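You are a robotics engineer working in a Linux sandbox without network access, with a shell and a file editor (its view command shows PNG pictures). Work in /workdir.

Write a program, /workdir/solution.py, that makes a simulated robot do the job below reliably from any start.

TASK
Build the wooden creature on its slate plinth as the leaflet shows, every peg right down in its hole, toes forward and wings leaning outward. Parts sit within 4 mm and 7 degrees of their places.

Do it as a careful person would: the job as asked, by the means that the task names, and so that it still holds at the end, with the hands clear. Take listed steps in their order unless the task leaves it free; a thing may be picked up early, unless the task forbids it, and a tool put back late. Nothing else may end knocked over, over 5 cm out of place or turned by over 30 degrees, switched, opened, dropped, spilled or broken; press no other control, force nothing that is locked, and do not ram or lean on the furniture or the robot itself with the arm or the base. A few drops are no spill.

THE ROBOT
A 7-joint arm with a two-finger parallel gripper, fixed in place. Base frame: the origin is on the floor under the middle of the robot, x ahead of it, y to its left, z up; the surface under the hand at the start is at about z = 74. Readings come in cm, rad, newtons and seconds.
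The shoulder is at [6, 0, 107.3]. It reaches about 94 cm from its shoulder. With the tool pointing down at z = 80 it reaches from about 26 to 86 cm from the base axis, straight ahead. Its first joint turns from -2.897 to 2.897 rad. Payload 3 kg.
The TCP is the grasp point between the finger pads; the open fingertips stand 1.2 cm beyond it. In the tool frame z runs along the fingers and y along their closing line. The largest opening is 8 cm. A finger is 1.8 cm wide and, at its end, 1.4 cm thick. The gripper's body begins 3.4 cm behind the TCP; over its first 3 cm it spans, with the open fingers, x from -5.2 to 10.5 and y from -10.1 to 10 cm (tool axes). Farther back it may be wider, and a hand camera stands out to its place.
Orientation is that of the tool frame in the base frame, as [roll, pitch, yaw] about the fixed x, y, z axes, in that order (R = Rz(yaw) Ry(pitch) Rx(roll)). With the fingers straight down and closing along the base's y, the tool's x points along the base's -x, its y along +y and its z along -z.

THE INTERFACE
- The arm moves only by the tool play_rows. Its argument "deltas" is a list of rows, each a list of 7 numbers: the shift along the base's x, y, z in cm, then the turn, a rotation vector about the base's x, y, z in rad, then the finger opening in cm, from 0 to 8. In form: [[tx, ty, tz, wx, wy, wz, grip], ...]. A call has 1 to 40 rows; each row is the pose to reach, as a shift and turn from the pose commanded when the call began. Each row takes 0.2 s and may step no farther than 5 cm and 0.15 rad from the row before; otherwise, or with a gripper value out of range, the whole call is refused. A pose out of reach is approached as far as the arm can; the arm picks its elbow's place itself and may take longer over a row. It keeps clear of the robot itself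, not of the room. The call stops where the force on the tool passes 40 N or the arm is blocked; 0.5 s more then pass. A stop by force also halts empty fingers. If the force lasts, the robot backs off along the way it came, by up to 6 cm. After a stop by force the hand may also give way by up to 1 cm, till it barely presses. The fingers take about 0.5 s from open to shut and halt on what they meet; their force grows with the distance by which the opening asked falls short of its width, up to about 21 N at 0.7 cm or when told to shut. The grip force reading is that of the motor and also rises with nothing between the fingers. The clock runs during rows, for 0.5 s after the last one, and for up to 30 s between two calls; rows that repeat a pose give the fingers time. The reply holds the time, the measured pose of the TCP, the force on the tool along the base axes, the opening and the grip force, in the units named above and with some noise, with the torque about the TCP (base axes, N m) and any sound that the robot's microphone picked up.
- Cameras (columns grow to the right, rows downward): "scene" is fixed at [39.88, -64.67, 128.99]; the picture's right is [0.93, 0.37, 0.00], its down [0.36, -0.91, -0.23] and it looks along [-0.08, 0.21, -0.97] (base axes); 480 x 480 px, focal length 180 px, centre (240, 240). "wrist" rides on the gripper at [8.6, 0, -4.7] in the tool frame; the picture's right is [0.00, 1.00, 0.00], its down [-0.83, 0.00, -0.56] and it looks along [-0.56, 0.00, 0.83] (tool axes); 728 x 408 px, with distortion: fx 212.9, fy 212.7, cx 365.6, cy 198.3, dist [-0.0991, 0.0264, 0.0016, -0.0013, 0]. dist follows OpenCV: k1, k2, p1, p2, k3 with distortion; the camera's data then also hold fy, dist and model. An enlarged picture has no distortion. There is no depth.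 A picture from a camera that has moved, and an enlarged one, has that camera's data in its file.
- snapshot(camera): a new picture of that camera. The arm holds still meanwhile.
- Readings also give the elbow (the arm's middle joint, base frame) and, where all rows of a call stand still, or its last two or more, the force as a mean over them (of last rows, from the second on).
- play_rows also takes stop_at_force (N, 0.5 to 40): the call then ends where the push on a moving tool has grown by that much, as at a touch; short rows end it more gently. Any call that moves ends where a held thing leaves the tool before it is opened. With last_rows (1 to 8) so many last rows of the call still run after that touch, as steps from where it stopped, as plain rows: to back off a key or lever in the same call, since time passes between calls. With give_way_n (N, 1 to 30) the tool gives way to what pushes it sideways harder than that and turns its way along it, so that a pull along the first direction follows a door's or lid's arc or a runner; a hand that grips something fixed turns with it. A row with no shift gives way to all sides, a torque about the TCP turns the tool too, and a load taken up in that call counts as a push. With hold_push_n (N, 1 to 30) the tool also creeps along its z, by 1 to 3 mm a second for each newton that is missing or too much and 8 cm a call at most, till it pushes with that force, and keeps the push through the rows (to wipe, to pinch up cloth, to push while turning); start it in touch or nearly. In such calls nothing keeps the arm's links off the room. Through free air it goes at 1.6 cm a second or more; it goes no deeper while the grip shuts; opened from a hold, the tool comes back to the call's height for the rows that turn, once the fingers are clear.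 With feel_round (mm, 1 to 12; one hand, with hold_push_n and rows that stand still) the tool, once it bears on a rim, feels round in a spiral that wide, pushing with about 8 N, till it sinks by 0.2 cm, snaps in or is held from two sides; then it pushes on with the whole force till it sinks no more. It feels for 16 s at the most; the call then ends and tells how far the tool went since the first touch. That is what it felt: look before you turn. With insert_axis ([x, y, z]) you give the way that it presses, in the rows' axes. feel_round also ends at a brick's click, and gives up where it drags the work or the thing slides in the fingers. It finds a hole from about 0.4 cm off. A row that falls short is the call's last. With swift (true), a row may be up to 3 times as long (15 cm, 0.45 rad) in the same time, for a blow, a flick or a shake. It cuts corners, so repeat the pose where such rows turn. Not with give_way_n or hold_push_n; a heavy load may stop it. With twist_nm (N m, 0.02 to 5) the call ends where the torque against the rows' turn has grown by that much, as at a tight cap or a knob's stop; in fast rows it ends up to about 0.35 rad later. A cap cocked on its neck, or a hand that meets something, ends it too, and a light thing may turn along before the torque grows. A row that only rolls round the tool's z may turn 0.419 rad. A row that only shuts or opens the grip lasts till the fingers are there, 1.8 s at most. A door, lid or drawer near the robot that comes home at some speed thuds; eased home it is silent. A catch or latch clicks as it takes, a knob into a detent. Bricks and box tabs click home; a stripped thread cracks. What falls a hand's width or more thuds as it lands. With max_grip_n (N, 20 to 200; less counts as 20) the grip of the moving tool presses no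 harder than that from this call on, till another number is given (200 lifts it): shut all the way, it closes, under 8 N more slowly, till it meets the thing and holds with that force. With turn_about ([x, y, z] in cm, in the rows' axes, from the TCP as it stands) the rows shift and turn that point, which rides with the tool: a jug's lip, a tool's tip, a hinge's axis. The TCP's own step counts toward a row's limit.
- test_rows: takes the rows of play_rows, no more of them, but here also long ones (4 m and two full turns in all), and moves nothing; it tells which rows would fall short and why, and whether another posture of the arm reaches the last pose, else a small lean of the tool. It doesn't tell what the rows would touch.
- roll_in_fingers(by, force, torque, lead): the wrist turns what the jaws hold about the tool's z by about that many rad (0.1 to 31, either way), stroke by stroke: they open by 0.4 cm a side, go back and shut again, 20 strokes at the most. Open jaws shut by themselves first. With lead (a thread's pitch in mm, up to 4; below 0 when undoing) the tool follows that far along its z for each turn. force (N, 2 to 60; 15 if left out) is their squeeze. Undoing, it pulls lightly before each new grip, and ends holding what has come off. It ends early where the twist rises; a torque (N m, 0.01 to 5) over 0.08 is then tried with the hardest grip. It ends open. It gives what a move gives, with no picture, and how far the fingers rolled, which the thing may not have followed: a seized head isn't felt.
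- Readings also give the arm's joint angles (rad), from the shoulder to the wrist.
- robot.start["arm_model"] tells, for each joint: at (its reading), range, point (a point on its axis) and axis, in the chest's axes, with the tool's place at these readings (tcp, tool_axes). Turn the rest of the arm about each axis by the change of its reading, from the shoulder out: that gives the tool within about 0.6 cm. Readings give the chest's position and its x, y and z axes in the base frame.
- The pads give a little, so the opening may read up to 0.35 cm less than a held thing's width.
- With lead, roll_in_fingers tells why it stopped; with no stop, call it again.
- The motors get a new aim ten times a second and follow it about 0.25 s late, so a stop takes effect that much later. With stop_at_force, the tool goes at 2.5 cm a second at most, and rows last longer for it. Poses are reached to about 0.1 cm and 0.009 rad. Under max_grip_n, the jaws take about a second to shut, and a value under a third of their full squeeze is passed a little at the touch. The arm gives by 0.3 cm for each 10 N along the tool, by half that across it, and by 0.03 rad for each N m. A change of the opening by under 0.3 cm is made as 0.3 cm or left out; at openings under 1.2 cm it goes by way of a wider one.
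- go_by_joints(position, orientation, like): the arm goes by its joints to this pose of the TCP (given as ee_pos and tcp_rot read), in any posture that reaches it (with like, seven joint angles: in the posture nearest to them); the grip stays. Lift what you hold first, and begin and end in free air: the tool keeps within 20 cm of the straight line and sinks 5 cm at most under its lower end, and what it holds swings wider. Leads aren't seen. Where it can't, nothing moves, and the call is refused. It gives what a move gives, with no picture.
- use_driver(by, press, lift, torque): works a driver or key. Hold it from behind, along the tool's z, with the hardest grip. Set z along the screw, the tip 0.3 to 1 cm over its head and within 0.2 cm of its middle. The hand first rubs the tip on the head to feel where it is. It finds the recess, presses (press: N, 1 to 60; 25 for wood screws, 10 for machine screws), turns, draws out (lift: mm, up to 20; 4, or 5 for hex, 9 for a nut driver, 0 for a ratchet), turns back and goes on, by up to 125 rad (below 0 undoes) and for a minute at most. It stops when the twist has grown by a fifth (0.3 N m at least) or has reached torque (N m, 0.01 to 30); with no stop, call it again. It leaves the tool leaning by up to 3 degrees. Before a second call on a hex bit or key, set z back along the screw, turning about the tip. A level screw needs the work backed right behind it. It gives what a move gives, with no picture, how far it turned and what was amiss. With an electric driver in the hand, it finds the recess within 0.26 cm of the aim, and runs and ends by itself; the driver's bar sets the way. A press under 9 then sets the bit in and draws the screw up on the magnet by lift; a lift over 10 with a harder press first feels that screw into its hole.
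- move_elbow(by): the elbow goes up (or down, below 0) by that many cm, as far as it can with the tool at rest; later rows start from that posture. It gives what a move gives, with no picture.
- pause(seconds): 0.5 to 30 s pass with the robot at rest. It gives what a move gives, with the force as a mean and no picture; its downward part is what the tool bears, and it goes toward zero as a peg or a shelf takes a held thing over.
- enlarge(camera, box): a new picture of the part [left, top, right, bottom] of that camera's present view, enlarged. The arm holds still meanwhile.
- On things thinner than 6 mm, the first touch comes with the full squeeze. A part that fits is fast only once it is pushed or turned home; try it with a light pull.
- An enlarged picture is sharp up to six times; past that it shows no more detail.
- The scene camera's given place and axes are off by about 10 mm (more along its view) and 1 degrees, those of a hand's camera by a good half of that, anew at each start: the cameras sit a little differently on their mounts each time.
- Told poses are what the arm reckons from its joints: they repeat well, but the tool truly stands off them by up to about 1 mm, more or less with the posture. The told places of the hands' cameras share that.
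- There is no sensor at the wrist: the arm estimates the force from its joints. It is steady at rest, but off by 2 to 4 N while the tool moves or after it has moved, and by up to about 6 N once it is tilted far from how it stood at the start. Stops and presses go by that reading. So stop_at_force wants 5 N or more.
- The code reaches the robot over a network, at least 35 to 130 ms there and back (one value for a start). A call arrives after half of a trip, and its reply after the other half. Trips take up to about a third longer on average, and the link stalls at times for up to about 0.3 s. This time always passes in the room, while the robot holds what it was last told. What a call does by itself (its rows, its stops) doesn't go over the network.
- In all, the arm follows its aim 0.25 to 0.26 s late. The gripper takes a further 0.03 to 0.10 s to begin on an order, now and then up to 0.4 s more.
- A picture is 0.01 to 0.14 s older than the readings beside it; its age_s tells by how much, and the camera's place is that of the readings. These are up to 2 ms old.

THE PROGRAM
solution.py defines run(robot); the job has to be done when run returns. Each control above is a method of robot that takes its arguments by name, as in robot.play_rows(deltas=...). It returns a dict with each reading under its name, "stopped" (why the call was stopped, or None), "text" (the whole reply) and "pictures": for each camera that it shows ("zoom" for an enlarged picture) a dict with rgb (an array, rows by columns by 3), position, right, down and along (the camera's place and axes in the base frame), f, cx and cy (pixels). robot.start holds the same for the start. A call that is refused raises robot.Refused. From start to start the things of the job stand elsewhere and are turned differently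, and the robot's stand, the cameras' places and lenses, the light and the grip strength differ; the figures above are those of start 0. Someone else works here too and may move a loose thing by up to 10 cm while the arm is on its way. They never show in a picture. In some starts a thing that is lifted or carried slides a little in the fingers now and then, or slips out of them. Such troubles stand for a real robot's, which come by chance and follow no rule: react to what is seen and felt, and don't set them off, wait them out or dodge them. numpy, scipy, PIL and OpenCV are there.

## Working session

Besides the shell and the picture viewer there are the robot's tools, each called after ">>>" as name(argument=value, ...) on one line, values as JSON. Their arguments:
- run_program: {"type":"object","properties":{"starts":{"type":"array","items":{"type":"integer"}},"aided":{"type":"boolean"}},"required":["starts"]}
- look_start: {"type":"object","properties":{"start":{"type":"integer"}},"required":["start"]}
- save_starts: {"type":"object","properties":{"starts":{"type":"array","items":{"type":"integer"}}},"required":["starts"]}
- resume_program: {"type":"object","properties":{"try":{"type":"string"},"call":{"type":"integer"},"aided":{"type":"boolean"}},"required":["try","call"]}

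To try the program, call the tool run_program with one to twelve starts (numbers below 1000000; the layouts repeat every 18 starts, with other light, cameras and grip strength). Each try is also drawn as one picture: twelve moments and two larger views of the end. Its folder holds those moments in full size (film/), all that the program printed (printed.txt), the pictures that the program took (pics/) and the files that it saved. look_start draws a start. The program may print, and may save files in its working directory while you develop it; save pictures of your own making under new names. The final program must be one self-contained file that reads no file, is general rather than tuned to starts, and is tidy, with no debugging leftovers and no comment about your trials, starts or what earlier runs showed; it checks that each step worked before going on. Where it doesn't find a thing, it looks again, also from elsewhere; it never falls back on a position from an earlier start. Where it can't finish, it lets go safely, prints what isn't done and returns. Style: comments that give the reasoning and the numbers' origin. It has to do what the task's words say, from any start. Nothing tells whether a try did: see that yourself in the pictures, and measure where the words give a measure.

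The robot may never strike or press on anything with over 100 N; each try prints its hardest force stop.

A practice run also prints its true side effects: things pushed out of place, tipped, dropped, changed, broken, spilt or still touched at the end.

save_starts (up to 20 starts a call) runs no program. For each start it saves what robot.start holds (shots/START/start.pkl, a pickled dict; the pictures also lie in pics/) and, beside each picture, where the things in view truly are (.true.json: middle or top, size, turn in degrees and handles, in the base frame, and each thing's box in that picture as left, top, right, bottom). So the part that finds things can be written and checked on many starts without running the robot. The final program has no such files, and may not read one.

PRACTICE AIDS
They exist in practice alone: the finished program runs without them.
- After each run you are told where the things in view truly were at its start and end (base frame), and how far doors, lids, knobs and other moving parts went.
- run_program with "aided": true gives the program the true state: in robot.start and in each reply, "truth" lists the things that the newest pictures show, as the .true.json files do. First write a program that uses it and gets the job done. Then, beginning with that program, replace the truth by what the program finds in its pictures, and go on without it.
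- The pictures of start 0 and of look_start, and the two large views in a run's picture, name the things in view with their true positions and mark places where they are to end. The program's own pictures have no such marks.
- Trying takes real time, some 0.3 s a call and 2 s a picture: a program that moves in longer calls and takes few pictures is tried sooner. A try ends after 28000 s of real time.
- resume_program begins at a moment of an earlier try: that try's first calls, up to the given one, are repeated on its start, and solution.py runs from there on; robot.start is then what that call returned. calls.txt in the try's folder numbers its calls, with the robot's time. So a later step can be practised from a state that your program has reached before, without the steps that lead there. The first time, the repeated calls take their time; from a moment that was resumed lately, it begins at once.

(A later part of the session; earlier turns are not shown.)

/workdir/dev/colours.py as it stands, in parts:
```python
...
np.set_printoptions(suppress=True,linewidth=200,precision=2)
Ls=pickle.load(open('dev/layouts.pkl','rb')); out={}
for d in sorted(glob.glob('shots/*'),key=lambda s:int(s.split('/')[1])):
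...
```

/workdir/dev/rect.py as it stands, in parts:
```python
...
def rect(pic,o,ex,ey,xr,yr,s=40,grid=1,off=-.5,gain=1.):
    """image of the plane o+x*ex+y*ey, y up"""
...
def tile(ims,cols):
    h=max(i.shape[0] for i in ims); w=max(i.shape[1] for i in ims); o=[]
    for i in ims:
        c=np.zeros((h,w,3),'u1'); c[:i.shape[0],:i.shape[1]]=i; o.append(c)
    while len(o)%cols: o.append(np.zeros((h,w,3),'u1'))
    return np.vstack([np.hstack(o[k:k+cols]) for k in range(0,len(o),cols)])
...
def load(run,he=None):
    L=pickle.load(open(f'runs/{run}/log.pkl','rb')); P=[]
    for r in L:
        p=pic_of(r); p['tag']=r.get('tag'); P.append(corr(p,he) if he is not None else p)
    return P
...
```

View /workdir/dev/t.png

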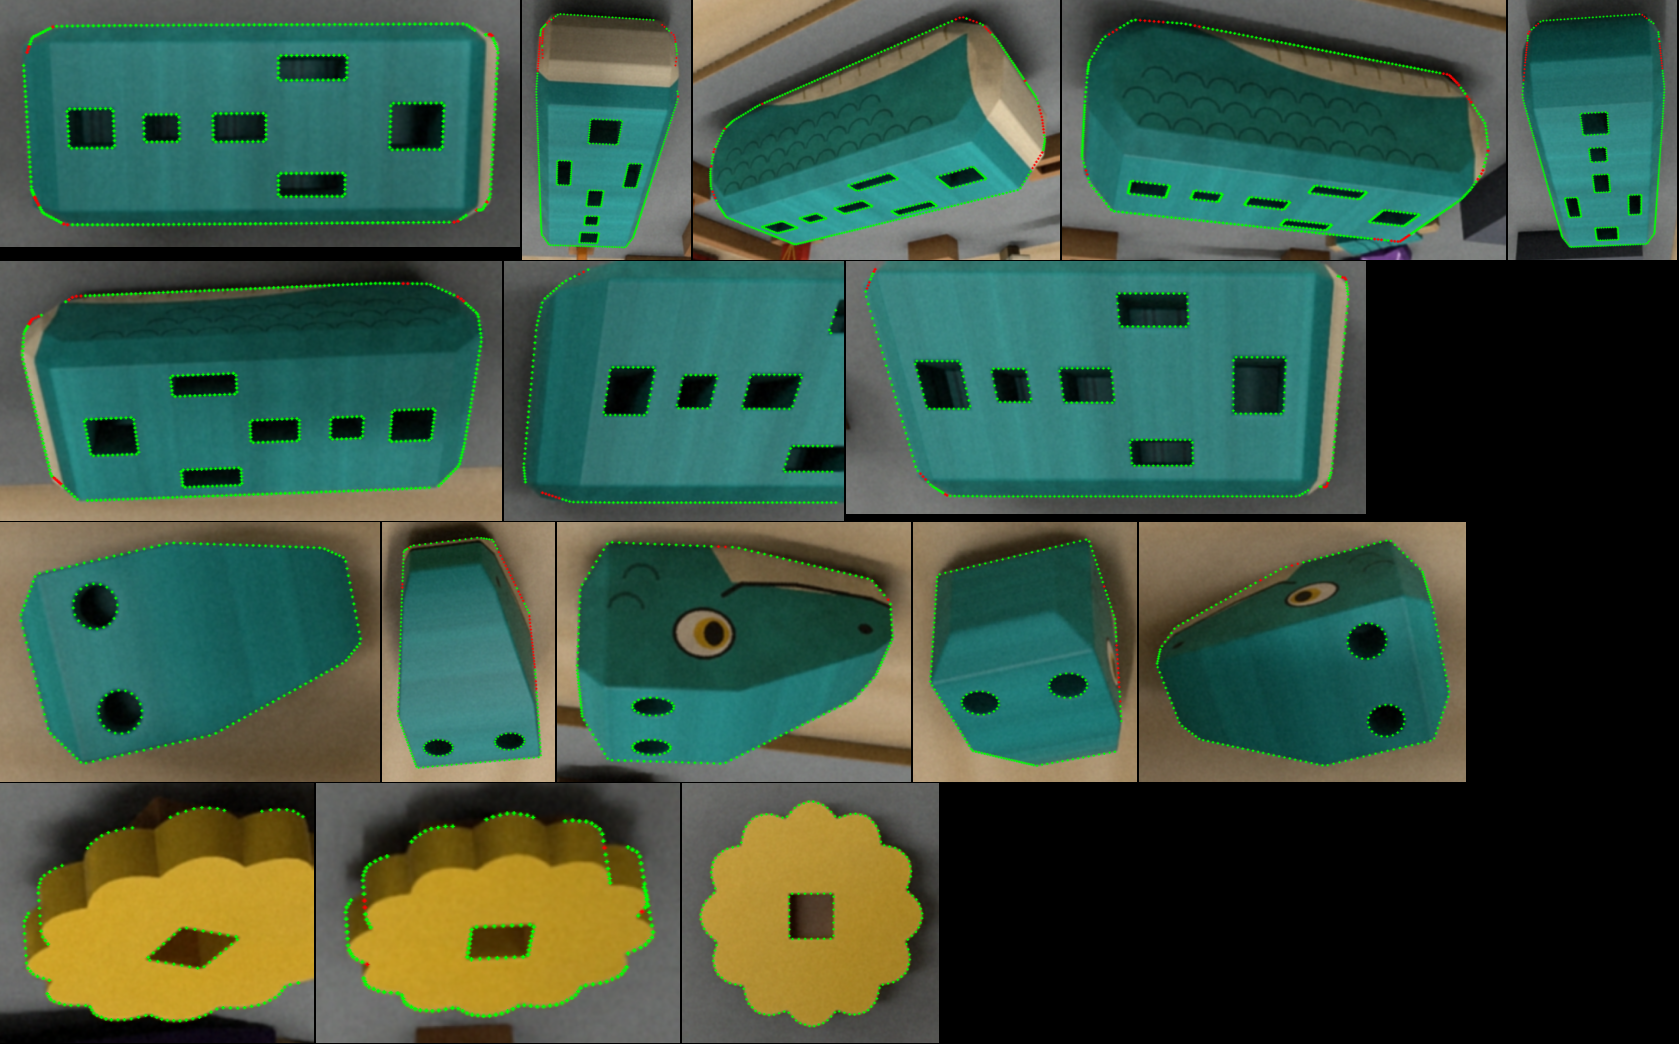

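```bash
cd /workdir
python -c "
import sys; sys.path.insert(0,'dev')
from rect import *
P=load('010_start3'); Q=load('009_start3')
ims=[np.clip(P[i]['rgb'][::-1,::-1,::-1]*1.8,0,255).astype('u1') for i in (36,37,38,39)]
ims=[cv2.resize(i,None,fx=.66,fy=.66,interpolation=cv2.INTER_AREA) for i in ims]+[np.clip(Q[i]['rgb'][100:380,:,::-1]*1.8,0,255).astype('u1') for i in (1,4)]
cv2.imwrite('dev/t.png',tile(ims,3))
import pickle
s=pickle.load(open('shots/3/start.pkl','rb')); m=s['arm_model']
for k in m: print(k,np.round(m[k],2).tolist() if not isinstance(m[k],str) else m[k])
print([k for k in s]); print(s['ee_pos'],s['pictures']['scene']['position'])
"; df -h /workdir | tail -1; ls runs/010_start3 runs/010_start3/pics | head -20
```

```text
at [0.03, -0.26, -0.25, 2.48, -0.08, 0.91, -0.16]
range [[-2.86, 2.86], [-1.73, 1.73], [-2.86, 2.86], [0.1, 3.04], [-2.86, 2.86], [-0.58, 3.12], [-3.65, 2.08]]
point [[6.0, 0.0, 0.0], [6.0, 0.0, 0.0], [-2.09, -0.22, 30.55], [5.69, -2.04, 32.59], [40.5, -8.51, 15.58], [40.5, -8.51, 15.58], [49.18, -9.95, 4.89]]
axis [[0.0, 0.0, 1.0], [-0.03, 1.0, 0.0], [-0.26, -0.01, 0.97], [0.21, 0.98, 0.06], [0.78, -0.13, -0.61], [0.16, 0.99, 0.0], [0.0, 0.0, -1.0]]
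/dev/vda        252G  1.8G   80G   3% /
runs/010_start3:
calls.txt
film
film.png
log.pkl
pics
printed.txt
solution.py

runs/010_start3/pics:
000_scene.json
000_scene.png
000_wrist.json
000_wrist.png
003_zoom.json
003_zoom.png
007_zoom.json
007_zoom.png
011_zoom.json
011_zoom.pngTraceback (most recent call last):
  File "<string>", line 10, in <module>
    for k in m: print(k,np.round(m[k],2).tolist() if not isinstance(m[k],str) else m[k])
                        ~~~~~~~~^^^^^^^^
    return _wrapfunc(a, 'round', decimals=decimals, out=out)
    return _wrapit(obj, method, *args, **kwds)
    result = getattr(arr, method)(*args, **kwds)
numpy._core._exceptions._UFuncOutputCastingError: Cannot cast ufunc 'multiply' output from dtype('float64') to dtype('bool') with casting rule 'same_kind'
```

View /workdir/dev/t.png

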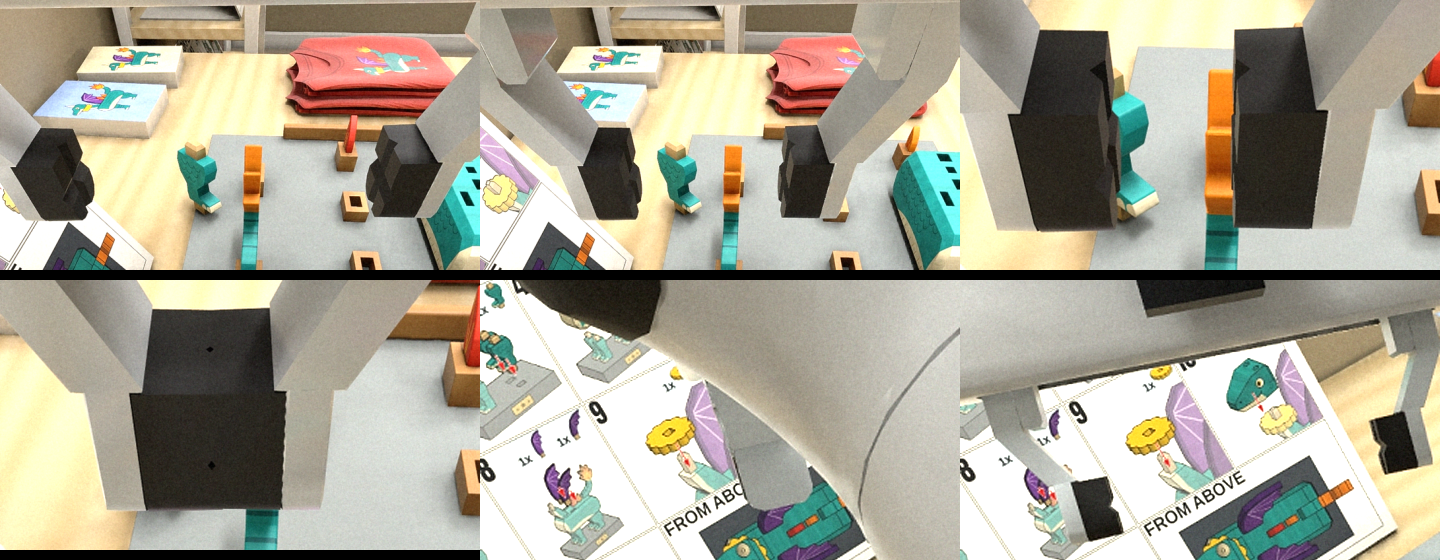

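```bash
cd /workdir && cat > dev/b2.py <<'EOF'
from rect import *
import json
ims=[]
for n in range(18):
    s=pickle.load(open(f'shots/{n}/start.pkl','rb')); p=s['pictures']['scene']
    import glob
    T=[t for f in glob.glob(f'shots/{n}/pics/*.true.json') for t in (lambda j:j if isinstance(j,list) else j.get('things',j))(json.load(open(f)))]
    if n==0: print(s['arm_model'].keys(),list(s)); print({t['name'] for t in T}); print(T[0])
    L=pickle.load(open('dev/layouts.pkl','rb'))
    if n==0: print(type(L),str(L[0])[:300])
    b=[t for t in T if 'ruff' in t['name']]; 
    if n in(0,16): a=np.radians(45); o={0:(42.8,-40),16:(39.2,-43.5)}[n]
    else:
        a=np.pi/2; b=[t for t in T if 'ruff' in t['name']]; c=[t for t in T if 'body' in t['name']]
        key='middle' if 'middle' in (b+c)[0] else 'position'
        o=(58.5,b[0][key][1]-25.5 if b else c[0][key][1]+20.5)
    ex=np.array([np.cos(a),np.sin(a),0]); ey=np.array([-ex[1],ex[0],0])
    im=rect(p,[*o,74.6],ex,ey,(-68,68),(-55,32),s=3,grid=0,gain=1.3); cv2.putText(im,f'{n} {o[1]:.0f}',(3,14),0,.5,(0,255,255),1); ims.append(im)
cv2.imwrite('dev/t.png',tile(ims,4))
EOF
python dev/b2.py
```

```text
dict_keys(['at', 'range', 'point', 'axis', 'slides', 'tcp', 'tool_axes']) ['stopped', 'text', 't', 'ee_pos', 'tcp_rot', 'wrist_force', 'ft_torque', 'opening', 'gripper_force', 'joint angles', 'elbow', 'chest position', 'chest axes', 'pictures', 'arm_model']
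{'creature body', 'slate plinth', 'red crest', 'cream horn', 'orange crest', 'yellow ruff', 'creature head', 'slim front leg', 'left wing', 'right wing', 'creature neck', 'big hind leg', 'plumed tail'}
{'name': 'slim front leg', 'centre': [61.7, -46.9, 75.3], 'size': [3.0, 1.4, 6.9], 'yaw': 62.0, 'tilt': 90, 'foot_top_z': [74.6, 76.0], 'box': [375, 288, 390, 304]}
<class 'dict'> {('slim front leg', (61.7, -46.9, 75.3)): {'name': 'slim front leg', 'centre': [61.7, -46.9, 75.3], 'size': [3.0, 1.4, 6.9], 'yaw': 62.0, 'tilt': 90, 'foot_top_z': [74.6, 76.0]}, ('slim front leg', (72.5, -28.6, 75.3)): {'name': 'slim front leg', 'centre': [72.5, -28.6, 75.3], 'size': [3.0, 1.4, 6.9Traceback (most recent call last):
  File "/workdir/dev/b2.py", line 16, in <module>
    o=(58.5,b[0][key][1]-25.5 if b else c[0][key][1]+20.5)
            ~~~~^^^^^
KeyError: 'position'
```

```bash
cd /workdir && sed -i "s/key='middle' if 'middle' in (b+c)\[0\] else 'position'/key='centre'/; /if n==0: print/d" dev/b2.py && python dev/b2.py && echo ok
```

```text
ok
```

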